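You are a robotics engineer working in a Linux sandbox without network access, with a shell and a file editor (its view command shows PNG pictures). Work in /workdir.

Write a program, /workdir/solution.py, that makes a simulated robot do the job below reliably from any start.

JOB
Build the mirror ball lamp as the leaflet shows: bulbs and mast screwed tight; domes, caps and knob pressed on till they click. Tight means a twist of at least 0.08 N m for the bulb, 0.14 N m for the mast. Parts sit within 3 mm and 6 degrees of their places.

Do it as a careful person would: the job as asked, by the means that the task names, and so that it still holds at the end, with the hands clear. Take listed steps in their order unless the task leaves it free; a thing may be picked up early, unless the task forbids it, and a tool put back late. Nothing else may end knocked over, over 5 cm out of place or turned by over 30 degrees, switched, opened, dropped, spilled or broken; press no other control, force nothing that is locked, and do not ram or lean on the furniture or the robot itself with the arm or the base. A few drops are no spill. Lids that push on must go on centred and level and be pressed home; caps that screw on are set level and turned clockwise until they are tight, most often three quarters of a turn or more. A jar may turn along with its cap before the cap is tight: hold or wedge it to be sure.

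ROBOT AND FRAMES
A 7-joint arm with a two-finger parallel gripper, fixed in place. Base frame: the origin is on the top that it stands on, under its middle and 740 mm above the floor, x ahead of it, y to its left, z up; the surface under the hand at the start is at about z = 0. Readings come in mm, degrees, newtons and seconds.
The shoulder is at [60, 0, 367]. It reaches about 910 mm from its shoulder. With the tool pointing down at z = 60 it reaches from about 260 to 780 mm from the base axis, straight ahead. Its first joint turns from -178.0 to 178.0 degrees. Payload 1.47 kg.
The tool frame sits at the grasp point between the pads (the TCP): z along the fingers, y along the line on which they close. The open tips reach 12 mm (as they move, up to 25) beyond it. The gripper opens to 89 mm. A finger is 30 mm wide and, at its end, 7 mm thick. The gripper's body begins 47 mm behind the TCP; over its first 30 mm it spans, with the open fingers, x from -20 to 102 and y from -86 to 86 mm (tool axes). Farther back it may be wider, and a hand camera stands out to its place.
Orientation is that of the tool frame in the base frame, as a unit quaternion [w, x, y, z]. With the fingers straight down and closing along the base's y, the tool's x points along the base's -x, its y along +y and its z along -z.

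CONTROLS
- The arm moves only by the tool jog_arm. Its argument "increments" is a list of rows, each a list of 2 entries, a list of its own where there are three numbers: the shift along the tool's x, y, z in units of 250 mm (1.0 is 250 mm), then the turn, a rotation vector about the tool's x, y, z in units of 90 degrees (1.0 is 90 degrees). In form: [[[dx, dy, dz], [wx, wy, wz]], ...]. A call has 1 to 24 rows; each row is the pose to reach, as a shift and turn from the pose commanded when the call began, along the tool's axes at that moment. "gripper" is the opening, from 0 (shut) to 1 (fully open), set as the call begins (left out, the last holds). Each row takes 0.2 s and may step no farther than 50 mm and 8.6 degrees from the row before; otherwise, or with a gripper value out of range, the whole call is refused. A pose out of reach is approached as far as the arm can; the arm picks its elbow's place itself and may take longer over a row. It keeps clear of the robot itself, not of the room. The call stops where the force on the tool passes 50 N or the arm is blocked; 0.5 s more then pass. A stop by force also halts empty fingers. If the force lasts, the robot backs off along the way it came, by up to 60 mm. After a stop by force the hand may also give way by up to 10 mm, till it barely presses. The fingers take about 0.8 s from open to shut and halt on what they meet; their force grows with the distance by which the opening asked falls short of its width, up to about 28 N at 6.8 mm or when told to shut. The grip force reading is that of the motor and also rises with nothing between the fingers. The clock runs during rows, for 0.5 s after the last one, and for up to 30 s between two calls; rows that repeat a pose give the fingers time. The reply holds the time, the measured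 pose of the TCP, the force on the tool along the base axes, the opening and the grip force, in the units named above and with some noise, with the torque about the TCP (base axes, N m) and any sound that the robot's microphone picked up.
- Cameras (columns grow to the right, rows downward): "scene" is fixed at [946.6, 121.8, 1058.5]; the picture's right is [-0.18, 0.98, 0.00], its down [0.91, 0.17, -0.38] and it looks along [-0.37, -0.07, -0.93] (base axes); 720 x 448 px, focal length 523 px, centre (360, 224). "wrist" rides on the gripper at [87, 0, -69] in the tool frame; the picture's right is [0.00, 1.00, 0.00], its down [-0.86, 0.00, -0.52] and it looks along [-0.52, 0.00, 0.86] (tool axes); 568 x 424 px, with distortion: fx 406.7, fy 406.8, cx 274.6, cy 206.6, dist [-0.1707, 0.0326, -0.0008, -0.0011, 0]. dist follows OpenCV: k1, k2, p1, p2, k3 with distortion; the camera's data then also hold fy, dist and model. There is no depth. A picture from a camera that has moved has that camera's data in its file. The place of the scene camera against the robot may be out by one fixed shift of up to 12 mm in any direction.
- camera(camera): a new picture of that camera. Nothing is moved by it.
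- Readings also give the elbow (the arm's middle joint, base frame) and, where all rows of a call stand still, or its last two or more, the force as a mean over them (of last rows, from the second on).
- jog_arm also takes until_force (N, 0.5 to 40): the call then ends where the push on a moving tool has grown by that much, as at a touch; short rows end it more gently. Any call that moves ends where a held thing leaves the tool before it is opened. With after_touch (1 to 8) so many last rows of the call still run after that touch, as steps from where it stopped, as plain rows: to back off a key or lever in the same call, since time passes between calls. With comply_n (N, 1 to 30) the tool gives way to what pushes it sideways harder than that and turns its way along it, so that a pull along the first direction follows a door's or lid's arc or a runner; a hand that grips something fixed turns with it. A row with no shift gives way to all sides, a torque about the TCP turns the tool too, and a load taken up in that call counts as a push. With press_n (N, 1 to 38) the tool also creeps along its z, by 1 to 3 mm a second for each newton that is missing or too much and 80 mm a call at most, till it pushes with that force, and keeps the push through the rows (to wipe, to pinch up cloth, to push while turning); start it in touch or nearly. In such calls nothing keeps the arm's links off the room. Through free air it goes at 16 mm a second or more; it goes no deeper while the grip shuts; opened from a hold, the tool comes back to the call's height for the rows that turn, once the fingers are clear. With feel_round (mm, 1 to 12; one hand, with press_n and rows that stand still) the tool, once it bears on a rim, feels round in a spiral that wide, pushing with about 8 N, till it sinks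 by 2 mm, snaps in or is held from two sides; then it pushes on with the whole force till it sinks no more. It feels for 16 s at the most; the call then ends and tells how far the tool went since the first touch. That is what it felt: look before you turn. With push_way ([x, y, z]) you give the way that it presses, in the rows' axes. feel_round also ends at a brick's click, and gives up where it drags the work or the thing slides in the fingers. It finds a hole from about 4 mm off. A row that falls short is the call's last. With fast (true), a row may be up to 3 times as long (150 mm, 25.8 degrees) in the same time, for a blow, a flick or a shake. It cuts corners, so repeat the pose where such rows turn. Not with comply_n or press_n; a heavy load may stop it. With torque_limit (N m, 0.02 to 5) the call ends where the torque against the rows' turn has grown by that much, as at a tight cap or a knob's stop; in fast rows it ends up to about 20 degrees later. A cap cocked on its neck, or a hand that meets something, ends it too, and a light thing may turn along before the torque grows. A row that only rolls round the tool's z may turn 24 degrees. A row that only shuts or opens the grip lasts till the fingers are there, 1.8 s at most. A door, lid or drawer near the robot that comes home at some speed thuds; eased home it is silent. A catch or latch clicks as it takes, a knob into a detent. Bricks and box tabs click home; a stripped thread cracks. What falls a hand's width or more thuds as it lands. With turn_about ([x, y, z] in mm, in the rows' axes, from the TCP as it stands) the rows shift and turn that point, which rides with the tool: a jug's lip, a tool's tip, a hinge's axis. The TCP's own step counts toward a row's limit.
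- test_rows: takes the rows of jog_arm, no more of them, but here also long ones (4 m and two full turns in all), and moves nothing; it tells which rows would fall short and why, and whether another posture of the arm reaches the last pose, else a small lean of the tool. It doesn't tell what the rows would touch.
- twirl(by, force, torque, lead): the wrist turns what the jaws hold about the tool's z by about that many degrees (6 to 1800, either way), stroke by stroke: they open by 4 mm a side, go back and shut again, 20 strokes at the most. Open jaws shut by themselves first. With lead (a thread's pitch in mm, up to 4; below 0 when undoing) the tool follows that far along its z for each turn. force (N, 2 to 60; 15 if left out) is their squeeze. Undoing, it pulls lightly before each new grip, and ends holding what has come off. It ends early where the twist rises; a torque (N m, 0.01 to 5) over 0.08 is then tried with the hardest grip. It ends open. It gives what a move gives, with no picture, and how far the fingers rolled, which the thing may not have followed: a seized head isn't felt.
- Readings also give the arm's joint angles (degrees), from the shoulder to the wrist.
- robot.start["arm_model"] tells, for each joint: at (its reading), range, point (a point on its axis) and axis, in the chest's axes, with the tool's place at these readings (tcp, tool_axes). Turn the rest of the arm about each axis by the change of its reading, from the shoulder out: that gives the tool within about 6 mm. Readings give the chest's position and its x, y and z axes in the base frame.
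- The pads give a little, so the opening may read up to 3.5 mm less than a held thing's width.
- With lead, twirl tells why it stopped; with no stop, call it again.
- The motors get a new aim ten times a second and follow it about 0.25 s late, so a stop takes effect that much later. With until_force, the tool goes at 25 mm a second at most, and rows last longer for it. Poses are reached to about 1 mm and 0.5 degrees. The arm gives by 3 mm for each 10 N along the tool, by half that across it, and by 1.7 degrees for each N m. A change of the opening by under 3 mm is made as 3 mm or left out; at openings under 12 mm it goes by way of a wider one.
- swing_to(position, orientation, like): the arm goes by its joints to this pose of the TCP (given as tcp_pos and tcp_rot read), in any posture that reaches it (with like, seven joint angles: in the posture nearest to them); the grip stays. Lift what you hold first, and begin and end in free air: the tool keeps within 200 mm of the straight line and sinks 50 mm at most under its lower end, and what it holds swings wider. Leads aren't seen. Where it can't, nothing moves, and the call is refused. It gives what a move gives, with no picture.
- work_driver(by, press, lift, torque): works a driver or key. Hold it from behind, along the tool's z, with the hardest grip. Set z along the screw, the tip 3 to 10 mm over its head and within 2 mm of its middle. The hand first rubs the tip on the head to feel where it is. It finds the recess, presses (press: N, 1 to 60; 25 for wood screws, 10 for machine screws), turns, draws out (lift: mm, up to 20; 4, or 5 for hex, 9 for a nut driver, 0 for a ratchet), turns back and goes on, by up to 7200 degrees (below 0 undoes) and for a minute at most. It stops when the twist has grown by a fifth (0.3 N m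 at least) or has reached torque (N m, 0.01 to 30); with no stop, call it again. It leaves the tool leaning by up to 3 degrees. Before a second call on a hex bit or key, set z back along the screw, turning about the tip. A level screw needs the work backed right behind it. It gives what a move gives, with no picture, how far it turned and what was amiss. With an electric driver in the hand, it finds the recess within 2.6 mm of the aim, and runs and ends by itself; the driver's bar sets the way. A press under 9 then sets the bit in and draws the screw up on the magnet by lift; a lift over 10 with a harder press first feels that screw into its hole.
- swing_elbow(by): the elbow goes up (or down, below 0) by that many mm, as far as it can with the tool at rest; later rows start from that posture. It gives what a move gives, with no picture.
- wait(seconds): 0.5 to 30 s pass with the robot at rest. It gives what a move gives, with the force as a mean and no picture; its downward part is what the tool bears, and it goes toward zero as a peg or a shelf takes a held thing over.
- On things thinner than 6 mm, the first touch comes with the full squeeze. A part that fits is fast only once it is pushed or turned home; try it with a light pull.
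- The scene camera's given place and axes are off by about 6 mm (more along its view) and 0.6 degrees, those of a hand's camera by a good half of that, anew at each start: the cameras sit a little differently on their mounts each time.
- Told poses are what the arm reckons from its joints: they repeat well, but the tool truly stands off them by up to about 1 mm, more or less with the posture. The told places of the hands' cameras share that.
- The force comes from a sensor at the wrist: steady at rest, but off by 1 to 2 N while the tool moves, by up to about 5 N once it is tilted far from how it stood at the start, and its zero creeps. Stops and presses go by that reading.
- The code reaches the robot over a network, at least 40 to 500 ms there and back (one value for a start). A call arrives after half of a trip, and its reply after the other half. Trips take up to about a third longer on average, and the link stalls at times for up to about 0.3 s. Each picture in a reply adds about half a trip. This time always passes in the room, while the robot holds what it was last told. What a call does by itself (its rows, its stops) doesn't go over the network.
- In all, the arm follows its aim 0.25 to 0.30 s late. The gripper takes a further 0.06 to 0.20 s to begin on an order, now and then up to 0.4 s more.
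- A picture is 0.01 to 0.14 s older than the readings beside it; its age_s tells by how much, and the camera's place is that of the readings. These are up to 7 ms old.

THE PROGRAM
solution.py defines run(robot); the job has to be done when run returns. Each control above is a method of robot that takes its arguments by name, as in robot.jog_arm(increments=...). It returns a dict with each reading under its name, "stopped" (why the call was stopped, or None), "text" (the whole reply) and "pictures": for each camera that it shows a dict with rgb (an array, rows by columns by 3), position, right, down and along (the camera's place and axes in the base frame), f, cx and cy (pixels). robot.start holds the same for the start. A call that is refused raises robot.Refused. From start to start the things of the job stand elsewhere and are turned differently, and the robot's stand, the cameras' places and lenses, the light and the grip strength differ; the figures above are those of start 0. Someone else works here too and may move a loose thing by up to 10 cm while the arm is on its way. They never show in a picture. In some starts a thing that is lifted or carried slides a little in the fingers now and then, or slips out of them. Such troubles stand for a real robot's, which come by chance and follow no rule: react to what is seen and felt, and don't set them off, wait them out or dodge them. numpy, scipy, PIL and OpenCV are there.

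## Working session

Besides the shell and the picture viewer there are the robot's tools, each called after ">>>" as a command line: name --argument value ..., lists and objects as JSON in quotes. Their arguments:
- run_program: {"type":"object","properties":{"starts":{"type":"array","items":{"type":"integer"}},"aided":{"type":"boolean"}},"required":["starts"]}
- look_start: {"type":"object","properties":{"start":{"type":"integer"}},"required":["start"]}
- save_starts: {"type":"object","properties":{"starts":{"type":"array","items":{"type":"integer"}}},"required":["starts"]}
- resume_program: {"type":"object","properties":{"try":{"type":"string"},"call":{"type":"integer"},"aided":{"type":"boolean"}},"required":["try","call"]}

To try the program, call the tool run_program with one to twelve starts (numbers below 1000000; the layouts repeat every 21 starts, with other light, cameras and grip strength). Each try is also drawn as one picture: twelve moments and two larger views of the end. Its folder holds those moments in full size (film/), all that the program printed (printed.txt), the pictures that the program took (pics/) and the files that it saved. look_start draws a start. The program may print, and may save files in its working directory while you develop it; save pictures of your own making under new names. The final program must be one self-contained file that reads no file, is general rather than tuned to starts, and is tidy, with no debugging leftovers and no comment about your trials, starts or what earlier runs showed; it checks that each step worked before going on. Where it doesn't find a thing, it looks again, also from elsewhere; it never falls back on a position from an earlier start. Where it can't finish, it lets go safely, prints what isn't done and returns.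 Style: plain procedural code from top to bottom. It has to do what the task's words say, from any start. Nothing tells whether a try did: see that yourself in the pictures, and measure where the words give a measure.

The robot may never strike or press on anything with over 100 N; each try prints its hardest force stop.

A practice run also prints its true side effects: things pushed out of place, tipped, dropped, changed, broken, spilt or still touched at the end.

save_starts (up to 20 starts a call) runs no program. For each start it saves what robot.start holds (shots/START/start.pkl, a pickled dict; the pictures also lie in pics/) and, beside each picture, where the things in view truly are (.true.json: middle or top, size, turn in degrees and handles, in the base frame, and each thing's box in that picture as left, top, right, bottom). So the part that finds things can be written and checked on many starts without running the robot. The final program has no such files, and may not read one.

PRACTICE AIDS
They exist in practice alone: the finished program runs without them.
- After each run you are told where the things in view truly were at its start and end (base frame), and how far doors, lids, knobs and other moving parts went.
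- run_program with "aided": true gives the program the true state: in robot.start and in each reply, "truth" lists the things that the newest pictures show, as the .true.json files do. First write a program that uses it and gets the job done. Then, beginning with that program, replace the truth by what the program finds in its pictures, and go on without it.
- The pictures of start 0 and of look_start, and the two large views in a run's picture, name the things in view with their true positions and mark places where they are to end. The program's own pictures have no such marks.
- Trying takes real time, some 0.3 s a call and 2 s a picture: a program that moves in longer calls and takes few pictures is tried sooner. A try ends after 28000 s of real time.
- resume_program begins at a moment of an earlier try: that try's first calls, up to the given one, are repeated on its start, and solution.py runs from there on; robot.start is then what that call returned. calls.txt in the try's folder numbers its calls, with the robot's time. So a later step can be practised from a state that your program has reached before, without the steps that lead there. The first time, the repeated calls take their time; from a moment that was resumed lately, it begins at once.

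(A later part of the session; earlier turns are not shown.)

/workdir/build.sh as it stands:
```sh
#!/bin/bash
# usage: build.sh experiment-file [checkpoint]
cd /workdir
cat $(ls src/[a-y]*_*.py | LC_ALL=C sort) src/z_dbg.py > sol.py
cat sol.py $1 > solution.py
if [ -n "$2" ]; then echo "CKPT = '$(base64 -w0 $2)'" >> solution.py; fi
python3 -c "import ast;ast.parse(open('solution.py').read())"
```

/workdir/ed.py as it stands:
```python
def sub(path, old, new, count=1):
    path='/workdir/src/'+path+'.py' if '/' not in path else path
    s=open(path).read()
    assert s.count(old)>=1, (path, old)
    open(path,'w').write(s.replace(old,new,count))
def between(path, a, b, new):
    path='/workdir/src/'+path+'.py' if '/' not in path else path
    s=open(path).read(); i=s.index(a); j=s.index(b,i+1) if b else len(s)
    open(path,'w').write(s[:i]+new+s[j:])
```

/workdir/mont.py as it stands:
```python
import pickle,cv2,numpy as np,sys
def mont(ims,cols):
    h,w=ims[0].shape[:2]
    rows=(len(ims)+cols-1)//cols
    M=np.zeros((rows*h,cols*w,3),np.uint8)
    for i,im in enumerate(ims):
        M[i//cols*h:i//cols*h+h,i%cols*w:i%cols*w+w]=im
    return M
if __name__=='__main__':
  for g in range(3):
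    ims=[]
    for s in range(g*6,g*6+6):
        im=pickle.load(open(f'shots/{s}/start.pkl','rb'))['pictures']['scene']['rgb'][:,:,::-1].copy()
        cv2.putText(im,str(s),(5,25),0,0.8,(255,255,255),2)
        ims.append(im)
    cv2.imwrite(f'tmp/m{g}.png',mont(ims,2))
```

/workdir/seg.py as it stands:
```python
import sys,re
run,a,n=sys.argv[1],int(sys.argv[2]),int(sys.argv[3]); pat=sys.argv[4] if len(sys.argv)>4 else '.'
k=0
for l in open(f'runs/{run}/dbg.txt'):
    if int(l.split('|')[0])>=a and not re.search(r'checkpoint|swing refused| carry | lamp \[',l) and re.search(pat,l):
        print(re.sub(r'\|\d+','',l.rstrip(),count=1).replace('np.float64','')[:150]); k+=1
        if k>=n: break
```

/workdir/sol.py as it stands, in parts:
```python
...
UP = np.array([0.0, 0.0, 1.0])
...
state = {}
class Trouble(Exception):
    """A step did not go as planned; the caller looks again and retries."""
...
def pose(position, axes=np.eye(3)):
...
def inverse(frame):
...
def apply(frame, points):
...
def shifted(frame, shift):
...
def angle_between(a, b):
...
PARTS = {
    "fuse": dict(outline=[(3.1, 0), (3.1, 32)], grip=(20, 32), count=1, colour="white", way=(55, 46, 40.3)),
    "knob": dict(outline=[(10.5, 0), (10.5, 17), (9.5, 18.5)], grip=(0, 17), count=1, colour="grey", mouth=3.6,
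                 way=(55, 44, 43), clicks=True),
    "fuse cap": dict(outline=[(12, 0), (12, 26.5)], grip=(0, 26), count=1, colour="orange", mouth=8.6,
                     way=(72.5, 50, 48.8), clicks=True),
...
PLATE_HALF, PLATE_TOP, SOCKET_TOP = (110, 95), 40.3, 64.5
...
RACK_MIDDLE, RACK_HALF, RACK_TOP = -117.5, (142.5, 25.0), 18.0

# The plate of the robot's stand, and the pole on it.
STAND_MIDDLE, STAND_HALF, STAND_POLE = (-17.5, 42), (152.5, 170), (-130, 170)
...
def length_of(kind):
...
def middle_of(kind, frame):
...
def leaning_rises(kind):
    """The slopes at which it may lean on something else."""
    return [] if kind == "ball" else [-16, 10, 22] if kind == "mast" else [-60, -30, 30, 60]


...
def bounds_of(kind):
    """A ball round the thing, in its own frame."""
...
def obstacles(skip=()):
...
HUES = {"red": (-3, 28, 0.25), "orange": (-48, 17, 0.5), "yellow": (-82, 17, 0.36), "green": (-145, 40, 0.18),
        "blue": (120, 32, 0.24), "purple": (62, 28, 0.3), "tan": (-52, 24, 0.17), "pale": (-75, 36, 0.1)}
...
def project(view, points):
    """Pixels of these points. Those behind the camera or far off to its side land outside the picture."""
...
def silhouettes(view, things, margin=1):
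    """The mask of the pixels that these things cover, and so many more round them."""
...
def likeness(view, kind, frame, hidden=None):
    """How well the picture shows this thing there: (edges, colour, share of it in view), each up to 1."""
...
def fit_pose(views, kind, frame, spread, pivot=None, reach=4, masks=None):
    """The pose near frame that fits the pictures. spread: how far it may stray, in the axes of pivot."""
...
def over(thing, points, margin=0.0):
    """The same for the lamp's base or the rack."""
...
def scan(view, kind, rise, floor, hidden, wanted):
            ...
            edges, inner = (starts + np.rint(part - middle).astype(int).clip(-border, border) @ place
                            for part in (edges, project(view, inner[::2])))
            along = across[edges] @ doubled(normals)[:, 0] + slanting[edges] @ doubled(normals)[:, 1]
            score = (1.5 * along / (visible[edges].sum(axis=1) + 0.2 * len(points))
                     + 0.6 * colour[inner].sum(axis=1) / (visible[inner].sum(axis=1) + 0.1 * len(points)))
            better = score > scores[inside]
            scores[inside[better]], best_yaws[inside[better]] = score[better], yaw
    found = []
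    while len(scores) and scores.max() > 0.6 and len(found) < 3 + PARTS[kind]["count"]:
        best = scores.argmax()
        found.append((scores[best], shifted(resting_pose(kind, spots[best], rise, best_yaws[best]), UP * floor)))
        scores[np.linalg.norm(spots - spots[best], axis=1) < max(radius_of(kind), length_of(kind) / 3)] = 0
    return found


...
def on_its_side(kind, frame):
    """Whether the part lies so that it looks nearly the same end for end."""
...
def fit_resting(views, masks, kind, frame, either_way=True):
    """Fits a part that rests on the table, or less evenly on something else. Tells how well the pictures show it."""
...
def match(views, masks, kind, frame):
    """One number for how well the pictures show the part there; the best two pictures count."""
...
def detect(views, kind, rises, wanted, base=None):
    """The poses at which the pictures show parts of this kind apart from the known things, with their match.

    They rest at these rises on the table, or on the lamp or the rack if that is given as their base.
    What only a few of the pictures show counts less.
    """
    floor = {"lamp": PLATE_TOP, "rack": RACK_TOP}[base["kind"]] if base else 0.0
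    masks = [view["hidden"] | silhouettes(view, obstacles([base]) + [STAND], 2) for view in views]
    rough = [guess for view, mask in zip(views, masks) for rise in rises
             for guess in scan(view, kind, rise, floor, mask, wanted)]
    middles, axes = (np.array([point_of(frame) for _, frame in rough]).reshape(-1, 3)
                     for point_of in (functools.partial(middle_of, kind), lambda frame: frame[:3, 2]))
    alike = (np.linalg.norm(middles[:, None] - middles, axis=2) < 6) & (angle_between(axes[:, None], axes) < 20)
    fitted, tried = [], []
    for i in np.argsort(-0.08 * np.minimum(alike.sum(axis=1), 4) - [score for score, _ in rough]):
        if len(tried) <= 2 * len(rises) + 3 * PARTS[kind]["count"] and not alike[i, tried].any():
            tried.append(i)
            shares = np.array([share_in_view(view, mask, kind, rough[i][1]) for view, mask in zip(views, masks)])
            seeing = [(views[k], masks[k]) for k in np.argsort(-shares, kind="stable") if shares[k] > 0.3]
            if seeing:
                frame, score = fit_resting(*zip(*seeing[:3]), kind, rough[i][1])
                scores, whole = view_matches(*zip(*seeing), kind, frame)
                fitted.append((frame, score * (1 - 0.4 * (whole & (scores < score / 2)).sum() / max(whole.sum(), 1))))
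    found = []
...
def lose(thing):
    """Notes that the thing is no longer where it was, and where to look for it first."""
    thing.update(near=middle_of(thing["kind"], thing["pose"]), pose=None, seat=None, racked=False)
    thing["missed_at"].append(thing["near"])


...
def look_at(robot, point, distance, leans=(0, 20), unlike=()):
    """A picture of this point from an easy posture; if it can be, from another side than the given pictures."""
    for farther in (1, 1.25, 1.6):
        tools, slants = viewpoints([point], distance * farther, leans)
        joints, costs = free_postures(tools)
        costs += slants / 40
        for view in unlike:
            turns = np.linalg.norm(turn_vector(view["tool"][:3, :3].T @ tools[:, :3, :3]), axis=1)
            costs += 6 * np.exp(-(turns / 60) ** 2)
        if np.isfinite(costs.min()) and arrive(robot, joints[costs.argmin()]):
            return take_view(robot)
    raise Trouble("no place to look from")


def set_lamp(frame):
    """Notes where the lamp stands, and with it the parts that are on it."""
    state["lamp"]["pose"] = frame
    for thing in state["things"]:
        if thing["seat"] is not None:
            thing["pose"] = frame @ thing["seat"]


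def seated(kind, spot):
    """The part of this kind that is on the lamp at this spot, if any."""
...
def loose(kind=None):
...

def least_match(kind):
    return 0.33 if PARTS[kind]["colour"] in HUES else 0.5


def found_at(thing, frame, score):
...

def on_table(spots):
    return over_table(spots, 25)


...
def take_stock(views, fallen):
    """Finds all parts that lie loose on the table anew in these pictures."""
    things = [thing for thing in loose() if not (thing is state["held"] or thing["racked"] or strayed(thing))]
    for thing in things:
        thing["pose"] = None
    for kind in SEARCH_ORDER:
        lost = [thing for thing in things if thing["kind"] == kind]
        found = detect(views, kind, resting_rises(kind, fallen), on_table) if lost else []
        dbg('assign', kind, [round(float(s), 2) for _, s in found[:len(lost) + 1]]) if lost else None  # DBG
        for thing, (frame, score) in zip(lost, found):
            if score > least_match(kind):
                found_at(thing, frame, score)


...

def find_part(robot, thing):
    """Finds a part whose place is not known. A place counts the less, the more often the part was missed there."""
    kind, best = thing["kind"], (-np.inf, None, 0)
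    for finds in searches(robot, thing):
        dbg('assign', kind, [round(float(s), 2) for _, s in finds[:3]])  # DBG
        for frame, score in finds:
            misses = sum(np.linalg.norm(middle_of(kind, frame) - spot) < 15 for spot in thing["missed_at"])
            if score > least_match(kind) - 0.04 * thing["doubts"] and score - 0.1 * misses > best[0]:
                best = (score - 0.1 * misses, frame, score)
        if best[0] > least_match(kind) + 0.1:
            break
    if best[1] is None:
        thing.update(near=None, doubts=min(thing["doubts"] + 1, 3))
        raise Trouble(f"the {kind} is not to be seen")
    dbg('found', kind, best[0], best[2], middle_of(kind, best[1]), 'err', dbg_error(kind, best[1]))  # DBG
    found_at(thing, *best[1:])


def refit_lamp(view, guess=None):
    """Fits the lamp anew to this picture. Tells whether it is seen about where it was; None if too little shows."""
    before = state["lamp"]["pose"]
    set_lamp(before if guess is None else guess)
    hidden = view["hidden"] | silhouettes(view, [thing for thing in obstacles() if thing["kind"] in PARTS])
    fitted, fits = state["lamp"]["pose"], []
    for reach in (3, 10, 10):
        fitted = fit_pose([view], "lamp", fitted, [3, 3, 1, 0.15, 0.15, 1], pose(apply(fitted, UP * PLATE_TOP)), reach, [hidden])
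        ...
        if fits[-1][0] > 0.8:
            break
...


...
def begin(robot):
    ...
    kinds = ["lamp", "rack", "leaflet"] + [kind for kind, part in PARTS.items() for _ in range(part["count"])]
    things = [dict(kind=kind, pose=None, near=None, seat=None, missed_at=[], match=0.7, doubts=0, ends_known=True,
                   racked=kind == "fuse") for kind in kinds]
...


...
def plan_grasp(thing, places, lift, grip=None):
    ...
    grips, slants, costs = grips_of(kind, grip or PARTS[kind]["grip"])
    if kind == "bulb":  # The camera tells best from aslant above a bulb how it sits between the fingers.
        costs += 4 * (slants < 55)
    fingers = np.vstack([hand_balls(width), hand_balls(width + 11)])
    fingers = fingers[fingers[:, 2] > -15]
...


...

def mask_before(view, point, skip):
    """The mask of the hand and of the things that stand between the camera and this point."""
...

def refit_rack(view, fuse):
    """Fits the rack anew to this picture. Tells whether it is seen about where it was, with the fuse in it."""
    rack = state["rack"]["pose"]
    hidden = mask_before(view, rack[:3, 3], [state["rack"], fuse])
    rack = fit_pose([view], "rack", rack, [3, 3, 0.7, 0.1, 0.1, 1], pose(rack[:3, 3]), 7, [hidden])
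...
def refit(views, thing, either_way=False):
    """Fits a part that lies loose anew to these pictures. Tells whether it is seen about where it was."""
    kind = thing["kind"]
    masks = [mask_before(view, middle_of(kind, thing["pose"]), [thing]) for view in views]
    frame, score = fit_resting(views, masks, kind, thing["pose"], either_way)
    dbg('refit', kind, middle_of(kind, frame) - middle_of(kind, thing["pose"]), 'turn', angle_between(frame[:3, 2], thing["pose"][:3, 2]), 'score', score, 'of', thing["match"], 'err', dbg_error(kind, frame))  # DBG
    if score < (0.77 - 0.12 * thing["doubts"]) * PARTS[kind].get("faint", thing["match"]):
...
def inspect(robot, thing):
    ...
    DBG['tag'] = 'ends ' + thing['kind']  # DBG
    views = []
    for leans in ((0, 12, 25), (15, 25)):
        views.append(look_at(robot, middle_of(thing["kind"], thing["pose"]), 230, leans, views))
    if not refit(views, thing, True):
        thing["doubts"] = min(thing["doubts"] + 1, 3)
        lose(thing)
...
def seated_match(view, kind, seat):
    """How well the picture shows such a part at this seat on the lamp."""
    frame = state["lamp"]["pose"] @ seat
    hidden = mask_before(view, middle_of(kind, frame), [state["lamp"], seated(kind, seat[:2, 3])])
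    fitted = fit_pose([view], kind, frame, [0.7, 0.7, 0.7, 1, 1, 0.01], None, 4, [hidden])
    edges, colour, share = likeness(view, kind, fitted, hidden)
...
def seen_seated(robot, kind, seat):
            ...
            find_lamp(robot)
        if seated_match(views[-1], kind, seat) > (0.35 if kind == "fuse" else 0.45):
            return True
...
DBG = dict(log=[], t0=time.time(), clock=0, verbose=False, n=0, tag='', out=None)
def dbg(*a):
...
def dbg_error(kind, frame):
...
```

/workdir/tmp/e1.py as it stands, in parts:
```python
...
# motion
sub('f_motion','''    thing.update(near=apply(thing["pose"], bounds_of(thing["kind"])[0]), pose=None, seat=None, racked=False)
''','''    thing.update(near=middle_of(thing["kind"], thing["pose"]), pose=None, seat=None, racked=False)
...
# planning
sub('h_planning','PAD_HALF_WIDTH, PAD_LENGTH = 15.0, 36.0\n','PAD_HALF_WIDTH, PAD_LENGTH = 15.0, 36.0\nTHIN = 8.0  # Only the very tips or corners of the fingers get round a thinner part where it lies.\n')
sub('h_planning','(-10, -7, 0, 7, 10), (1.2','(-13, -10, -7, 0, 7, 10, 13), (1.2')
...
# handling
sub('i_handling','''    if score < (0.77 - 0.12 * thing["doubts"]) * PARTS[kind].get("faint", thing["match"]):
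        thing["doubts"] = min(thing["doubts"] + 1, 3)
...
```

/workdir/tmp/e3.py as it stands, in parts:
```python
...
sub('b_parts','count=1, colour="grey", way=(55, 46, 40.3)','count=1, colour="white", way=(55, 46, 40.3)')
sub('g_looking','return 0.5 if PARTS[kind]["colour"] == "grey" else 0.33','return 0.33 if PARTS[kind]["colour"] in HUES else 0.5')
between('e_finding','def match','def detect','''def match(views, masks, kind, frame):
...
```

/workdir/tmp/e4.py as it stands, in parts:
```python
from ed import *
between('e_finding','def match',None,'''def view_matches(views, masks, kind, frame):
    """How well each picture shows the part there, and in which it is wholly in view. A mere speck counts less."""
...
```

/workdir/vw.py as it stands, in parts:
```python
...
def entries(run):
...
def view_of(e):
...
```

```bash
cd /workdir; export PYTHONPATH=.:$PYTHONPATH; cat > tmp/d4.py <<'E'
import sol as S, numpy as np, cv2
from vw import entries, view_of
for run,a,b,c,rise,floor in [('038_start13',40,89,(475,187,56),90,40.3),('038_start13',40,50,(475,187,56),90,40.3)]:
    E=[e for e in entries(run) if a<e['n']<=b]; c=np.array(c,float)
    views=[view_of(e) for e in E]; views=[v for v in views if v['pose'][2,3]>260][-16:]
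    S.loose('fuse')[0]['pose']=None
    base=S.state['lamp']
    fr=S.fit_resting
    def spy(v,m,k,f,*a):
        r=fr(v,m,k,f,*a); print('  try',S.apply(S.inverse(base['pose']),S.middle_of(k,f)).round(),round(f[2,2]),'->',S.apply(S.inverse(base['pose']),r[0][:3,3]).round(1),round(r[1],2),'TRUE' if np.linalg.norm(S.middle_of(k,f)-c)<6 else ''); return r
    S.fit_resting=spy
    print([(round(s,2)) for f,s in S.detect(views,'fuse',[0,90],lambda s:S.over(base,s,16),base)])
    S.fit_resting=fr
E
python3 tmp/d4.py | sed 's/np.float64//g'
```

```text
  try [105. -49.  57.] 1 -> [105.1 -54.4  41. ] 0.47 
  try [-71. -88.  57.] 1 -> [-68.2 -89.6  39.5] 0.31 
  try [102. -43.  57.] 1 -> [101.2 -39.8  41.1] 0.44 
  try [104. -68.  44.] 0 -> [104.3 -55.3  42.4] 0.42 
  try [103. -50.  44.] 0 -> [104.6 -65.1  45.6] 0.48 
  try [103. -52.  44.] 0 -> [101.3 -36.6  45.3] 0.42 
  try [ 88. -86.  44.] 0 -> [104.3 -83.4  44.5] 0.46 
  try [-60. -89.  57.] 1 -> [-62.2 -88.7  39.4] 0.36 
[(0.46), (0.46), (0.4), (0.33), (0.31), (0.26)]
  try [72. 72. 57.] 1 -> [68.7 72.2 40.4] 0.55 
  try [98. 74. 57.] 1 -> [100.6  70.4  41. ] 0.46 
  try [103. -42.  57.] 1 -> [102.8 -43.1  40.2] 0.51 
  try [ 99. -67.  57.] 1 -> [100.5 -69.9  40.6] 0.46 
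  try [ 56. -84.  44.] 0 -> [ 42.3 -82.4  42.4] 0.39 
  try [84. 50. 57.] 1 -> [84.3 44.9 43.1] 0.34 
  try [78. 57. 57.] 1 -> [78.4 55.9 42.5] 0.47 
  try [103. -56.  57.] 1 -> [105.8 -55.6  40.4] 0.45 
[(0.46), (0.42), (0.4), (0.39), (0.39)]
```

```bash
cd /workdir; export PYTHONPATH=.:$PYTHONPATH; cat > tmp/e5.py <<'E'
from ed import *
sub('e_finding','len(found) < 3 + PARTS[kind]["count"]:','len(found) < (12 if floor else 3) + PARTS[kind]["count"]:')
sub('e_finding','if len(tried) <= 2 * len(rises) + 3','if len(tried) <= (12 if base else 2) * len(rises) + 3')
E
python3 tmp/e5.py; ./build.sh empty.py; python3 t_fuse.py;  python3 t_fuse.py lean
```

```text
038_start1 5 89 [625. 165.  43.] 3s [109,-76]0.64/89* [69,-87]0.51/90 [-62,-93]0.49/1 [10,-46]0.49/7 T0.25/0 T0.22/0
038_start4 16 90 [557.   3.   3.] 6s [4,-48]0.53/92 T0.51/90* [-98,49]0.48/90 [-82,90]0.47/91 [-104,-54]0.43/90 T0.31/90
038_start7 14 90 [698.  33.   3.] 5s T0.57/90* [4,-48]0.56/93 T0.50/90 [103,-48]0.48/90 [103,60]0.48/90 [89,86]0.46/90
038_start7 14 90 [542. 127.  43.] 4s [-14,57]0.57/90* [101,-69]0.47/89 [102,45]0.44/90 [-103,53]0.44/90 T0.37/90 T0.33/90
038_start10 13 90 [ 309. -570.    3.] 6s [-68,-89]0.51/90 T0.47/90 [69,-90]0.43/90 [94,-94]0.42/91 [-104,59]0.41/90 T0.34/90
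038_start13 16 0 [475. 187.  56.] 7s [68,-3]0.79/1* [11,-49]0.51/8 [75,-90]0.51/6 [105,-49]0.46/91 T0.20/90 T0.19/90
038_start16 2 0 [616. 249.  16.] 3s T0.57/0* [107,32]0.56/90 [81,89]0.54/5 [106,44]0.53/90 [106,84]0.51/3 T0.50/90
038_start4 16 90 [ 120. -400.    3.] 5s T0.53/90* [-101,72]0.40/89 [-80,87]0.37/90 [-72,83]0.36/92 [-93,69]0.36/5 T0.35/90
038_start1 5 89 [625. 165.  43.] 11s [109,-76]0.64/119* [2,-51]0.61/147 [3,-47]0.56/123 [-57,-77]0.51/33 T0.31/28 T0.27/30
038_start4 16 90 [557.   3.   3.] 22s [-102,53]0.59/122 T0.55/61~ [4,-48]0.53/92 [-96,65]0.51/29 [-95,53]0.47/31 T0.41/31~
038_start7 14 90 [698.  33.   3.] 18s [3,-46]0.69/117 T0.57/90* [-3,-45]0.55/61 [103,-48]0.48/90 [103,60]0.48/90 T0.22/152~
038_start7 14 90 [542. 127.  43.] 19s [-14,57]0.57/90* [-4,-43]0.48/153 [-87,-89]0.45/23 [102,45]0.44/90 T0.33/90 T0.33/120
038_start10 13 90 [ 309. -570.    3.] 22s T0.52/119 [-68,-89]0.51/90 [-3,-50]0.50/55 T0.49/120 [5,42]0.47/30 [69,-96]0.44/123
038_start13 16 0 [475. 187.  56.] 26s [3,-48]0.56/124 [75,79]0.52/151 [94,62]0.48/28 [105,-53]0.47/124 T0.18/90 T0.14/120
038_start16 2 0 [616. 249.  16.] 4s [7,-44]0.84/118 [97,50]0.67/28 [96,62]0.63/150 [89,72]0.62/152 T0.57/0* T0.55/60
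038_start4 16 90 [ 120. -400.    3.] 25s [3,-43]0.58/31 T0.53/90* [-95,65]0.49/157 [-95,-70]0.48/148 [-76,85]0.42/147 T0.40/67~
```

```bash
cd /workdir; export PYTHONPATH=.:$PYTHONPATH; cat > tmp/e6.py <<'E'
from ed import *
sub('f_motion','''    thing["missed_at"].append(thing["near"])
''','')
sub('g_looking','missed_at=[], ','')
sub('b_parts','return [] if kind == "ball" else','return [] if kind in ("ball", "fuse") else')
sub('b_parts','''    "knob": dict(''','''    "fuse top": dict(outline=[(3.1, 0), (3.1, 17)], count=0, colour="white"),  # What the holder leaves in view.
    "knob": dict(''')
sub('g_looking','for farther in (1, 1.25, 1.6):','for farther in (1, 1.25, 1.6, 2.2):')
sub('g_looking','def set_lamp','''def look_closely(robot, point):
    """Two pictures of this point from close above it."""
    first = look_at(robot, point, 230, (0, 12, 25))
    return [first, look_at(robot, point, 230, (15, 25), [first])]


def mask_before(view, point, skip):
    """The mask of the hand and of the things that stand between the camera and this point."""
    eye = view["pose"][:3, 3]
    nearer = [thing for thing in obstacles(skip)
              if np.linalg.norm(apply(thing["pose"], bounds_of(thing["kind"])[0]) - eye) < np.linalg.norm(point - eye)
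              and not (thing["kind"] in FLOORS and over(thing, point)[0])]
    return view["hidden"] | silhouettes(view, nearer)


def fit_loose(views, thing, frame, either_way):
    """Fits a part that lies about there to these pictures. Gives its pose and its match."""
    masks = [mask_before(view, middle_of(thing["kind"], frame), [thing]) for view in views]
    return fit_resting(views, masks, thing["kind"], frame, either_way)


def set_lamp''')
between('i_handling','def mask_before','def refit_rack','')
sub('i_handling','''    masks = [mask_before(view, middle_of(kind, thing["pose"]), [thing]) for view in views]
    frame, score = fit_resting(views, masks, kind, thing["pose"], either_way)
''','''    frame, score = fit_loose(views, thing, thing["pose"], either_way)
''')
sub('i_handling','''    views = []
    for leans in ((0, 12, 25), (15, 25)):
        views.append(look_at(robot, middle_of(thing["kind"], thing["pose"]), 230, leans, views))
    if not refit(views, thing, True):
''','''    if not refit(look_closely(robot, middle_of(thing["kind"], thing["pose"])), thing, True):
''')
sub('i_handling','[state["rack"], fuse])','[fuse])')
sub('i_handling','''[state["lamp"], seated(kind, seat[:2, 3])])
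''','''[seated(kind, seat[:2, 3])])
    if kind == "fuse":
        kind, frame = "fuse top", shifted(frame, UP * (length_of("fuse") - length_of("fuse top")))
''')
sub('i_handling','> (0.35 if kind == "fuse" else 0.45):','> 0.45:')
sub('b_parts','''# The plate of the robot's stand''','''FLOORS = {"lamp": PLATE_TOP, "rack": RACK_TOP}  # What else than the table a part may fall on.

# The plate of the robot's stand''')
sub('e_finding','{"lamp": PLATE_TOP, "rack": RACK_TOP}[base["kind"]]','FLOORS[base["kind"]]')
between('g_looking','def least_match','def on_table','')
sub('g_looking','''            if score > least_match(kind):
                found_at(thing, frame, score)
''','''            if score > (0.33 if PARTS[kind]["colour"] in HUES else 0.5):
                thing.update(pose=frame, match=min(score, 0.75), ends_known=not on_its_side(kind, frame))
''')
between('g_looking','def find_part','def refit_lamp','''def find_part(robot, thing):
    """Finds a part whose place is not known. The finds are looked at closely, till one of them is convincing."""
    kind, fair = thing["kind"], PARTS[thing["kind"]].get("faint", 0.5)
    fits = [(None, fair - 0.05 * thing["doubts"])]
    for frame, score in (find for finds in searches(robot, thing) for find in finds[:3]):
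        dbg('assign', kind, [round(float(score), 2)], middle_of(kind, frame), 'err', dbg_error(kind, frame))  # DBG
        if score > 0.75 * fits[0][1] and np.linalg.norm(frame[:2, 3]) < 1050:
            DBG['tag'] = 'find ' + kind  # DBG
            fits.append(fit_loose(look_closely(robot, middle_of(kind, frame)), thing, frame, True))
            dbg('close', kind, fits[-1][1], middle_of(kind, fits[-1][0]), 'err', dbg_error(kind, fits[-1][0]))  # DBG
            if fits[-1][1] > fair + 0.12:
                break
    frame, score = max(fits, key=lambda fit: fit[1])
    if frame is None:
        thing.update(near=None, doubts=min(thing["doubts"] + 1, 3))
        raise Trouble(f"the {kind} is not to be seen")
    dbg('found', kind, score, middle_of(kind, frame), 'err', dbg_error(kind, frame))  # DBG
    thing.update(pose=frame, match=min(score, 0.75), ends_known=True)


''')
sub('h_planning','''    if kind == "bulb":  # The camera tells best from aslant above a bulb how it sits between the fingers.
        costs += 4 * (slants < 55)
''','''    # The camera tells how a part sits between the fingers best from aslant above a bulb, and from the side of a fuse.
    costs += 4 * ((kind == "bulb") & (slants < 55) | (kind == "fuse") & (np.abs(slants - 45) < 30))
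''')
E
python3 tmp/e6.py; ./build.sh empty.py; cat > tmp/d5.py <<'E'
import sol as S, numpy as np, glob
from vw import entries, view_of
S.dbg=lambda *a:None
for run in ['038_start7','038_start13','038_start1','038_start16']+[f'036_start{i}' for i in range(122,132)]:
    out=[]
    for e in entries(run):
        if e['tag']=='after fuse' and len(out)<10:
            v=view_of(e)
            if S.state['held'] or S.seated('knob',S.SHAFT): continue
            S.refit_lamp(v)
            p=S.apply(S.state['lamp']['pose'],[0,68,64]); lean=S.angle_between(v['pose'][:3,3]-p,S.UP); d=np.linalg.norm(v['pose'][:3,3]-p)
            if d<420: out.append(f"{e['n']}:{S.seated_match(v,'fuse',S.pose([0,68,40.3])):.2f}/{lean:.0f}/{d:.0f}")
    print(run,*out)
E
python3 tmp/d5.py
```

```text
038_start7 140:0.36/19/185 142:0.35/21/213 144:0.13/21/213 145:0.14/21/213 147:0.23/21/213 149:0.24/21/213 151:0.47/0/337 153:0.36/24/342 155:0.39/11/362 157:0.31/25/284
038_start13 164:0.38/17/192
038_start1 93:0.63/60/199
038_start16 71:0.92/26/196
036_start122 59:0.74/37/190
036_start123 48:0.54/26/199
036_start124 56:0.56/27/199
036_start125 53:0.52/28/196
036_start126 51:0.92/28/196
036_start127 52:0.95/28/198
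036_start128 54:0.62/26/191
036_start129 53:0.78/27/196
036_start130 62:0.66/27/190
036_start131 56:0.44/26/191
```

```bash
cd /workdir; export PYTHONPATH=.:$PYTHONPATH; cat > tmp/d6.py <<'E'
import sol as S, numpy as np, glob, cv2
from vw import entries, view_of
from mont import mont
S.dbg=lambda *a:None
crops=[]
S.PARTS['disc']=dict(outline=[(3.1,0),(3.1,3)],count=0,colour='white')
runs=['038_start7','038_start13','038_start1','038_start16']+[f'036_start{i}' for i in range(122,132)]+[d[5:] for d in sorted(glob.glob('runs/02[6-9]_start*')+glob.glob('runs/03[01]_start*'))]
for run in runs:
    try: E=entries(run)
    except OSError: continue
    k=0
    for e in E:
        if e['tag']=='after fuse' and k<(6 if run=='038_start7' else 1) and len(crops)<36:
            k+=1
            v=view_of(e); S.refit_lamp(v); L=S.state['lamp']['pose']
            p=S.project(v,S.apply(L,[0,68,66])); im=np.ascontiguousarray(cv2.imdecode(e['png'],1)[:,:,::-1])
            c=cv2.resize(cv2.getRectSubPix(im,(70,70),tuple(p)),None,fx=2,fy=2,interpolation=cv2.INTER_CUBIC)
            f=S.fit_pose([v],'disc',L@S.pose([0,68,69.3]),[.7,.7,.7,1,1,.01],None,4)
            m=S.likeness(v,'disc',f)
            cv2.putText(c,f"{S.seated_match(v,'fuse',S.pose([0,68,40.3])):.2f} {m[0]:.2f} {m[1]:.2f}",(2,12),0,.42,(0,255,255),1); crops.append(c)
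cv2.imwrite('tmp/o.png',mont(crops,9))
E
python3 tmp/d6.py
```

```text
(no output)
```

View /workdir/tmp/o.png

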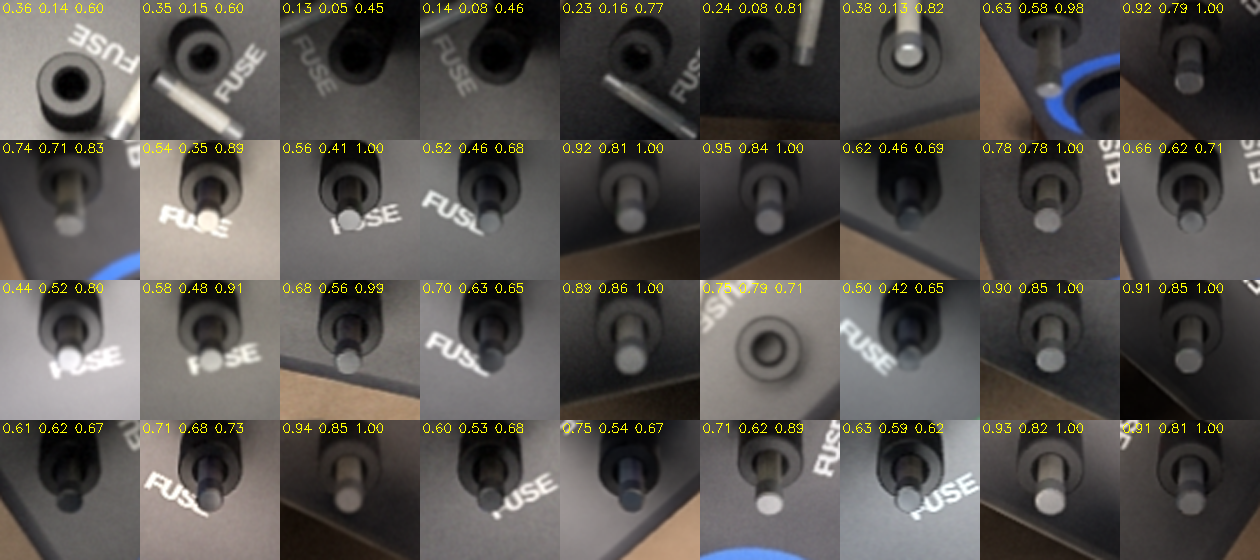

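```bash
cd /workdir; export PYTHONPATH=.:$PYTHONPATH; python3 - <<'E'
from ed import *
sub('b_parts','''"fuse top": dict(outline=[(3.1, 0), (3.1, 17)], count=0, colour="white"),  # What the holder leaves in view.''','''"fuse top": dict(outline=[(3.1, 0), (3.1, 3)], count=0, colour="white"),  # It tells a full holder from an empty one.''')
sub('i_handling','if seated_match(views[-1], kind, seat) > 0.45:','if seated_match(views[-1], kind, seat) > (0.3 if kind == "fuse" else 0.45):')
E
./build.sh stress1.py
```

```text
(no output)
```

>>> run_program --starts '[4,7,10,13,2,5]' --aided true

```text
start 4: the program ran to its end; ended at 310 s after 154 calls; force stops 0; side effects: none; picture: runs/039_start4/film.png
truly, at the start (base frame, mm): lamp base middle [456.0, 80.0, 33.0], turned 150.0 degrees; reflector middle [409.0, -203.0, 8.0], turned 40.0 degrees; reflector middle [337.0, -268.0, 8.0], turned 39.0 degrees; reflector middle [392.0, -300.0, 8.0], turned -29.0 degrees; reflector middle [236.0, -355.0, 8.0], turned -155.0 degrees; fuse middle [665.0, -7.0, 21.0], turned 45.0 degrees; collar middle [752.0, 60.0, 7.0], turned 141.0 degrees; mirror ball middle [620.0, 191.0, 45.0], turned -130.0 degrees; bulb middle [265.0, -133.0, 13.0], turned 41.0 degrees; bulb middle [723.0, -27.0, 13.0], turned -52.0 degrees; yellow dome middle [739.0, 304.0, 25.0], turned -104.0 degrees; bulb middle [669.0, 113.0, 13.0], turned 35.0 degrees; green dome middle [210.0, -64.0, 38.0], turned 43.0 degrees; bulb middle [590.0, -189.0, 11.0], turned -45.0 degrees; blue dome middle [356.0, -71.0, 38.0], turned 21.0 degrees; fuse cap middle [868.0, 198.0, 14.0], turned -116.0 degrees
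truly, at the end (base frame, mm): lamp base middle [456.0, 80.0, 33.0], turned 150.0 degrees; reflector middle [409.0, -203.0, 8.0], turned 40.0 degrees; reflector middle [337.0, -268.0, 8.0], turned 39.0 degrees; reflector middle [392.0, -300.0, 8.0], turned -29.0 degrees; reflector middle [236.0, -355.0, 8.0], turned -155.0 degrees; fuse middle [423.0, 21.0, 56.0], turned -159.0 degrees; collar middle [752.0, 60.0, 7.0], turned 141.0 degrees; mirror ball middle [620.0, 191.0, 45.0], turned -130.0 degrees; bulb middle [265.0, -133.0, 13.0], turned 41.0 degrees; red dome middle [260.0, 22.0, 25.0], turned -146.0 degrees; bulb middle [723.0, -27.0, 13.0], turned -52.0 degrees; yellow dome middle [739.0, 304.0, 25.0], turned -104.0 degrees; bulb middle [669.0, 113.0, 13.0], turned 35.0 degrees; green dome middle [210.0, -64.0, 38.0], turned 43.0 degrees; bulb middle [590.0, -189.0, 11.0], turned -45.0 degrees; blue dome middle [356.0, -71.0, 38.0], turned 21.0 degrees
fuse: the fuse was dropped
failed []

start 7: the program ran to its end; ended at 271 s after 160 calls; force stops 0; side effects: none; picture: runs/039_start7/film.png
truly, at the start (base frame, mm): lamp base middle [522.0, 72.0, 33.0], turned -35.0 degrees; reflector middle [490.0, -206.0, 8.0], turned 46.0 degrees; reflector middle [542.0, -244.0, 8.0], turned -87.0 degrees; reflector middle [419.0, -159.0, 8.0], turned 136.0 degrees; reflector middle [478.0, -284.0, 8.0], turned 170.0 degrees; fuse middle [735.0, -7.0, 21.0], turned 45.0 degrees; collar middle [698.0, 306.0, 7.0], turned -151.0 degrees; mirror ball middle [660.0, 203.0, 45.0], turned 44.0 degrees; bulb middle [399.0, -68.0, 13.0], turned 5.0 degrees; red dome middle [339.0, 6.0, 25.0], turned -120.0 degrees; bulb middle [624.0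, -211.0, 13.0], turned -60.0 degrees; yellow dome middle [555.0, 360.0, 25.0], turned -105.0 degrees; bulb middle [630.0, -41.0, 13.0], turned -135.0 degrees; green dome middle [352.0, -295.0, 25.0], turned 100.0 degrees; bulb middle [739.0, 61.0, 13.0], turned -65.0 degrees; blue dome middle [270.0, -75.0, 25.0], turned -143.0 degrees
truly, at the end (base frame, mm): lamp base middle [522.0, 72.0, 33.0], turned -35.0 degrees; reflector middle [490.0, -206.0, 8.0], turned 46.0 degrees; reflector middle [542.0, -244.0, 8.0], turned -87.0 degrees; reflector middle [419.0, -159.0, 8.0], turned 136.0 degrees; reflector middle [478.0, -284.0, 8.0], turned 170.0 degrees; fuse middle [560.0, 128.0, 56.0], turned 116.0 degrees; collar middle [698.0, 306.0, 7.0], turned -151.0 degrees; mirror ball middle [660.0, 203.0, 45.0], turned 44.0 degrees; bulb middle [399.0, -68.0, 13.0], turned 5.0 degrees; red dome middle [339.0, 6.0, 25.0], turned -120.0 degrees; bulb middle [624.0, -211.0, 13.0], turned -60.0 degrees; yellow dome middle [555.0, 360.0, 25.0], turned -105.0 degrees; bulb middle [630.0, -41.0, 13.0], turned -135.0 degrees; green dome middle [352.0, -295.0, 25.0], turned 100.0 degrees; bulb middle [739.0, 61.0, 13.0], turned -65.0 degrees; blue dome middle [270.0, -75.0, 25.0], turned -143.0 degrees
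fuse: the fuse was dropped
failed []

start 10: the program ran to its end; ended at 745 s after 431 calls; force stops 0; side effects: none; picture: runs/039_start10/film.png
truly, at the start (base frame, mm): lamp base middle [318.0, -389.0, 33.0], turned -45.0 degrees; reflector middle [40.0, -400.0, 8.0], turned 82.0 degrees; reflector middle [110.0, -211.0, 8.0], turned 3.0 degrees; reflector middle [62.0, -281.0, 8.0], turned 120.0 degrees; reflector middle [-2.0, -327.0, 8.0], turned -101.0 degrees; collar middle [186.0, -598.0, 7.0], turned 44.0 degrees; mirror ball middle [519.0, -438.0, 45.0], turned 151.0 degrees; bulb middle [286.0, -548.0, 13.0], turned 44.0 degrees; red dome middle [283.0, -196.0, 25.0], turned 113.0 degrees; bulb middle [73.0, -470.0, 13.0], turned -150.0 degrees; yellow dome middle [489.0, -556.0, 25.0], turned -141.0 degrees; bulb middle [146.0, -342.0, 13.0], turned -148.0 degrees; green dome middle [-83.0, -262.0, 25.0], turned 93.0 degrees; bulb middle [383.0, -579.0, 13.0], turned 79.0 degrees; blue dome middle [181.0, -126.0, 25.0], turned 93.0 degrees; fuse cap middle [451.0, -731.0, 14.0], turned 30.0 degrees
truly, at the end (base frame, mm): lamp base middle [318.0, -389.0, 33.0], turned -45.0 degrees; reflector middle [40.0, -400.0, 8.0], turned 82.0 degrees; reflector middle [110.0, -211.0, 8.0], turned 3.0 degrees; reflector middle [62.0, -281.0, 8.0], turned 120.0 degrees; reflector middle [-2.0, -327.0, 8.0], turned -101.0 degrees; collar middle [186.0, -598.0, 7.0], turned 44.0 degrees; mirror ball middle [519.0, -438.0, 45.0], turned 151.0 degrees; bulb middle [286.0, -548.0, 13.0], turned 44.0 degrees; red dome middle [283.0, -196.0, 25.0], turned 113.0 degrees; bulb middle [73.0, -470.0, 13.0], turned -150.0 degrees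; yellow dome middle [489.0, -556.0, 25.0], turned -141.0 degrees; bulb middle [146.0, -342.0, 13.0], turned -148.0 degrees; green dome middle [-83.0, -262.0, 25.0], turned 93.0 degrees; bulb middle [383.0, -579.0, 13.0], turned 79.0 degrees; blue dome middle [181.0, -126.0, 25.0], turned 93.0 degrees; fuse cap middle [451.0, -731.0, 14.0], turned 30.0 degrees
fuse: the fuse was dropped
fuse: there is no way to take the fuse
fuse: there is no way to take the fuse
fuse: the fuse is not seen in its place
fuse: there is no way to take the fuse
fuse: there is no way to take the fuse
fuse: there is no way to take the fuse
failed []

start 13: the program ran to its end; ended at 2687 s after 1244 calls; force stops 0; side effects: none; picture: runs/039_start13/film.png
truly, at the start (base frame, mm): lamp base middle [424.0, 141.0, 33.0], turned 45.0 degrees; reflector middle [286.0, -245.0, 8.0], turned -50.0 degrees; reflector middle [326.0, 12.0, 8.0], turned -83.0 degrees; reflector middle [577.0, -41.0, 8.0], turned -51.0 degrees; reflector middle [391.0, -93.0, 8.0], turned -157.0 degrees; fuse middle [629.0, 99.0, 21.0], turned 45.0 degrees; collar middle [744.0, 289.0, 7.0], turned 100.0 degrees; mirror ball middle [730.0, 176.0, 45.0], turned -56.0 degrees; bulb middle [479.0, 26.0, 13.0], turned 158.0 degrees; red dome middle [246.0, 66.0, 25.0], turned -157.0 degrees; bulb middle [571.0, 114.0, 13.0], turned 111.0 degrees; yellow dome middle [613.0, 298.0, 25.0], turned 160.0 degrees; bulb middle [529.0, 69.0, 13.0], turned 112.0 degrees; green dome middle [435.0, -169.0, 25.0], turned -154.0 degrees; bulb middle [566.0, 228.0, 13.0], turned 15.0 degrees; blue dome middle [197.0, -227.0, 25.0], turned 25.0 degrees
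truly, at the end (base frame, mm): lamp base middle [424.0, 141.0, 33.0], turned 45.0 degrees; reflector middle [286.0, -245.0, 8.0], turned -50.0 degrees; reflector middle [326.0, 12.0, 8.0], turned -83.0 degrees; reflector middle [577.0, -41.0, 8.0], turned -51.0 degrees; reflector middle [391.0, -93.0, 8.0], turned -157.0 degrees; fuse middle [376.0, 190.0, 56.0], turned 86.0 degrees; collar middle [744.0, 289.0, 7.0], turned 100.0 degrees; mirror ball middle [730.0, 176.0, 45.0], turned -56.0 degrees; bulb middle [479.0, 26.0, 13.0], turned 158.0 degrees; red dome middle [246.0, 66.0, 25.0], turned -157.0 degrees; bulb middle [144.0, -350.0, 13.0], turned 116.0 degrees; yellow dome middle [613.0, 298.0, 25.0], turned 160.0 degrees; bulb middle [529.0, 69.0, 13.0], turned 112.0 degrees; green dome middle [435.0, -169.0, 25.0], turned -154.0 degrees; bulb middle [566.0, 228.0, 13.0], turned 15.0 degrees; blue dome middle [197.0, -227.0, 25.0], turned 25.0 degrees
fuse: the fuse was dropped
fuse: the fuse is not to be seen
fuse: the fingers did not close on the fuse
fuse: the fuse is not to be seen
fuse: the fingers met something on their way to the part
fuse: the fingers did not close on the fuse
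fuse: the fuse is not to be seen
fuse: the fingers did not close on the fuse
fuse: there is no way to take the fuse
fuse: the fingers did not close on the fuse
fuse: the fingers did not close on the fuse
fuse: the fuse lies otherwise than it seemed
fuse: the fuse is not seen in its place
fuse: the fingers did not close on the fuse
fuse: the fuse can't be brought over its place
fuse: there is no way to take the fuse
fuse: there is no way to take the fuse
failed []

start 2: the program ran to its end; ended at 217 s after 114 calls; force stops 0; side effects: none; picture: runs/039_start2/film.png
truly, at the start (base frame, mm): lamp base middle [479.0, 188.0, 33.0], turned -139.0 degrees; reflector middle [268.0, -84.0, 8.0], turned -116.0 degrees; reflector middle [515.0, 18.0, 8.0], turned 159.0 degrees; reflector middle [245.0, 25.0, 8.0], turned -62.0 degrees; reflector middle [438.0, -238.0, 8.0], turned -11.0 degrees; fuse middle [627.0, 6.0, 21.0], turned 50.0 degrees; collar middle [672.0, 313.0, 7.0], turned 132.0 degrees; mirror ball middle [711.0, 227.0, 45.0], turned 37.0 degrees; bulb middle [454.0, -20.0, 13.0], turned -154.0 degrees; red dome middle [240.0, -215.0, 25.0], turned -72.0 degrees; bulb middle [717.0, 41.0, 13.0], turned -77.0 degrees; yellow dome middle [575.0, 360.0, 25.0], turned -77.0 degrees; bulb middle [595.0, 83.0, 13.0], turned -4.0 degrees; green dome middle [381.0, -98.0, 25.0], turned -11.0 degrees; bulb middle [650.0, 106.0, 13.0], turned 31.0 degrees; blue dome middle [326.0, -12.0, 25.0], turned -7.0 degrees
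truly, at the end (base frame, mm): lamp base middle [479.0, 188.0, 33.0], turned -139.0 degrees; reflector middle [268.0, -84.0, 8.0], turned -116.0 degrees; reflector middle [515.0, 18.0, 8.0], turned 159.0 degrees; reflector middle [245.0, 25.0, 8.0], turned -62.0 degrees; reflector middle [438.0, -238.0, 8.0], turned -11.0 degrees; fuse middle [524.0, 136.0, 56.0], turned 79.0 degrees; collar middle [672.0, 313.0, 7.0], turned 132.0 degrees; mirror ball middle [711.0, 227.0, 45.0], turned 37.0 degrees; bulb middle [454.0, -20.0, 13.0], turned -154.0 degrees; red dome middle [240.0, -215.0, 25.0], turned -72.0 degrees; bulb middle [717.0, 41.0, 13.0], turned -77.0 degrees; yellow dome middle [575.0, 360.0, 25.0], turned -77.0 degrees; bulb middle [595.0, 83.0, 13.0], turned -4.0 degrees; green dome middle [381.0, -98.0, 25.0], turned -11.0 degrees; bulb middle [650.0, 106.0, 13.0], turned 31.0 degrees; blue dome middle [326.0, -12.0, 25.0], turned -7.0 degrees
fuse: the fuse was dropped
fuse: the fuse is not where it was
fuse: the fuse is not where it was
fuse: the fuse is not where it was
failed []

start 5: the program ran to its end; ended at 262 s after 138 calls; force stops 0; side effects: none; picture: runs/039_start5/film.png
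truly, at the start (base frame, mm): lamp base middle [460.0, 177.0, 33.0], turned 45.0 degrees; reflector middle [416.0, -124.0, 8.0], turned 109.0 degrees; reflector middle [253.0, -108.0, 8.0], turned -17.0 degrees; reflector middle [261.0, -23.0, 8.0], turned 139.0 degrees; reflector middle [332.0, -44.0, 8.0], turned 54.0 degrees; collar middle [609.0, 462.0, 7.0], turned 53.0 degrees; mirror ball middle [772.0, 381.0, 45.0], turned 57.0 degrees; bulb middle [216.0, -159.0, 13.0], turned -126.0 degrees; red dome middle [250.0, 139.0, 38.0], turned 29.0 degrees; bulb middle [455.0, -19.0, 13.0], turned -32.0 degrees; yellow dome middle [561.0, 368.0, 25.0], turned -148.0 degrees; bulb middle [699.0, 203.0, 13.0], turned 116.0 degrees; green dome middle [335.0, 54.0, 25.0], turned -136.0 degrees; bulb middle [635.0, 295.0, 13.0], turned 35.0 degrees; blue dome middle [335.0, -240.0, 25.0], turned 44.0 degrees; fuse cap middle [824.0, 234.0, 14.0], turned -87.0 degrees
truly, at the end (base frame, mm): 
fuse: the fuse was dropped
failed []
```

```bash
cd /workdir; export PYTHONPATH=.:$PYTHONPATH; for s in 10 13 2; do echo "## $s"; python3 seg.py 039_start$s 0 900 "DROP|found|TROUBLE|grip |seated|rearr|down" | sed -n '/DROP/,$p' | cut -c1-112 | sed 's/TROUBLE the //; s/expected.*//' | head -50; done; grep seated runs/039_start5/dbg.txt | cut -c1-120
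```

```text
## 10
37 DROP fuse [281.5,-590.2,69.1] tilt 0.68
39 fuse was dropped
47 found fuse 0.71 [305.6,-622.4,3.1] err [0.4,0.4,-0.1] tilt 90/90
47 rearrange NONE None
47 rearrange NONE None
47 TROUBLE there is no way to take the fuse
104 found fuse 0.71 [305.5,-622.5,3.1] err [0.5,0.5,-0.1] tilt 90/90
104 rearrange NONE None
104 rearrange NONE None
104 TROUBLE there is no way to take the fuse
122 found fuse 0.63 [306.0,-622.8,3.1] err [-0.0,0.8,-0.1] tilt 90/90
122 rearrange c7.2/sl90/tilt0/o14 (0,-5,14,(6.2),0.0)
130 grip fuse 6.5 
141 rearrange c6.8/sl90/tilt0/o14 (0,0,14,(6.2),0.0)
149 grip fuse 6.5 
165 grip fuse 6.5 
175 down [0.3,67.1,58.0] [-0.4,0.0,0.6]
176 down [0.3,67.3,58.0] [-0.4,0.1,0.3]
179 down [3.6,63.6,40.7] [-0.1,0.1,0.4]
182 seated fuse top [-0.06,-0.13,-0.05] [0.16,0.58,1.0] err -
185 seated fuse top [-0.0,-0.02,0.01] [0.04,0.6,1.0] err -
187 seated fuse top [0.01,0.06,0.02] [0.08,0.53,1.0] err -
187 fuse is not seen in its place
188 seated fuse top [0.02,0.03,0.01] [0.08,0.52,1.0] err -
190 seated fuse top [0.02,-0.08,0.01] [0.18,0.44,1.0] err -
192 seated fuse top [-0.0,-0.02,0.01] [0.04,0.6,1.0] err -
247 found fuse 0.54 [373.5,-349.6,40.6] err -
247 rearrange NONE (0,0,14,(6.2),0.0)
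247 rearrange NONE (0,0,14,(6.2),0.0)
247 TROUBLE there is no way to take the fuse
248 seated fuse top [0.0,0.0,0.0] [0.0,0.0,0.0] err -
250 seated fuse top [0.01,0.1,0.04] [0.08,0.56,1.0] err -
252 seated fuse top [-0.0,-0.0,-0.0] [0.07,0.6,1.0] err -
296 found fuse 0.55 [374.4,-349.8,41.8] err -
296 rearrange NONE (0,0,14,(6.2),0.0)
296 rearrange NONE (0,0,14,(6.2),0.0)
296 TROUBLE there is no way to take the fuse
297 seated fuse top [0.0,0.0,0.0] [0.0,0.0,0.0] err -
299 seated fuse top [0.0,-0.01,0.01] [0.03,0.6,1.0] err -
301 seated fuse top [0.0,0.05,0.02] [0.08,0.59,1.0] err -
340 found fuse 0.58 [374.1,-349.4,41.4] err -
340 rearrange NONE (0,0,14,(6.2),0.0)
340 rearrange NONE (0,0,14,(6.2),0.0)
340 TROUBLE there is no way to take the fuse
341 seated fuse top [0.0,0.0,0.0] [0.0,0.0,0.0] err -
344 seated fuse top [0.0,0.0,0.0] [0.05,0.5,1.0] err -
346 seated fuse top [-0.01,-0.01,0.0] [0.04,0.57,1.0] err -
385 found fuse 0.55 [373.9,-349.4,42.5] err -
385 rearrange c8.2/sl-90/tilt0/o14 (0,0,14,(6.2),0.0)
394 grip fuse 6.5 
## 13
38 DROP fuse [492.8,187.9,121.4] tilt 4.8
40 fuse was dropped
85 fuse is not to be seen
128 found fuse 0.54 [401.9,238.6,55.2] err [86.1,-51.6,0.8] tilt 0/3
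141 grip fuse 0.0 
143 fingers did not close on the fuse
191 fuse is not to be seen
247 found fuse 0.56 [426.1,343.1,16.0] err [61.9,-156.1,40.0] tilt 0/0
263 fingers met something on their way to the part
337 found fuse 0.54 [464.3,113.2,55.9] err [23.7,73.8,0.1] tilt 0/5
352 grip fuse 0.0 
354 fingers did not close on the fuse
408 fuse is not to be seen
468 found fuse 0.57 [545.6,161.9,57.3] err [-57.6,25.1,-1.3] tilt 0/1
482 grip fuse 0.0 
484 fingers did not close on the fuse
556 found fuse 0.44 [547.8,143.0,40.9] err [-59.8,44.0,15.1] tilt 0/90
556 rearrange NONE None
556 rearrange c8.3/sl90/tilt10/o9 (8,0,9,57.8,0.0)
563 grip bulb 57.9 
573 rearrange NONE (8,0,9,57.8,0.0)
573 rearrange NONE (8,0,9,57.8,0.0)
573 TROUBLE there is no way to take the fuse
639 found fuse 0.44 [404.1,20.5,48.9] err [83.9,166.5,7.1] tilt 0/90
639 rearrange c7.0/sl90/tilt0/o14 (0,2.5,14,32,0.0)
647 grip fuse 0.0 
649 fingers did not close on the fuse
712 found fuse 0.55 [477.0,62.9,50.1] err [11.0,124.1,5.9] tilt 0/91
712 rearrange c3.9/sl80/tilt11/o14 (0,0,14,(6.2),0.0)
720 grip fuse 0.0 
722 fingers did not close on the fuse
796 found fuse 0.55 [513.8,367.5,3.1] err [-25.8,-180.5,52.9] tilt 0/90
796 rearrange c4.2/sl-90/tilt0/o14 (0,0,14,(6.2),0.0)
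799 fuse lies otherwise than it seemed
799 rearrange c4.2/sl-90/tilt0/o14 (0,0,14,(6.2),0.0)
808 grip fuse 5.8 
828 grip fuse 6.1 
839 down [0.3,68.3,53.6] [0.0,-0.4,1.6]
846 down [0.1,68.0,50.3] [-0.6,-1.0,3.3]
848 down [0.0,67.9,42.1] [0.4,-0.1,1.5]
851 seated fuse top [0.0,0.0,0.0] [0.0,0.6,1.0] err -
853 seated fuse top [0.01,-0.03,-0.02] [0.19,0.73,1.0] err -
855 seated fuse top [-0.04,0.02,0.02] [0.07,0.62,1.0] err -
855 fuse is not seen in its place
856 seated fuse top [0.04,-0.02,-0.02] [0.09,0.6,1.0] err -
858 seated fuse top [0.0,0.05,-0.02] [0.07,0.6,1.0] err -
860 seated fuse top [-0.06,-0.05,0.03] [0.07,0.6,1.0] err -
879 found fuse 0.63 [331.9,218.1,3.1] err [156.1,-31.1,52.9] tilt 0/90
879 rearrange c8.2/sl90/tilt0/o14 (0,5,14,(6.2),0.0)
888 grip fuse 13.4 
## 2
38 DROP fuse [614.7,28.8,70.4] tilt 0.38
40 fuse was dropped
48 found fuse 0.73 [607.1,39.4,16.0] err [-1.1,-0.4,0.0] tilt 0/0
55 fuse is not where it was
63 found fuse 0.71 [607.3,39.3,16.0] err [-1.3,-0.3,0.0] tilt 0/0
70 fuse is not where it was
78 found fuse 0.73 [607.3,39.1,16.0] err [-1.3,-0.1,0.0] tilt 0/0
85 fuse is not where it was
93 found fuse 0.72 [607.4,39.4,16.0] err [-1.4,-0.4,0.0] tilt 0/0
103 grip fuse 6.4 
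109 down [0.0,68.1,40.3] [-0.7,-0.6,1.2]
112 seated fuse top [0.45,0.1,-0.14] [0.89,1.0,1.0] err -
136|259 seated fuse top [-0.07,0.11,0.01] [0.46,1.0,1.0] err -
```

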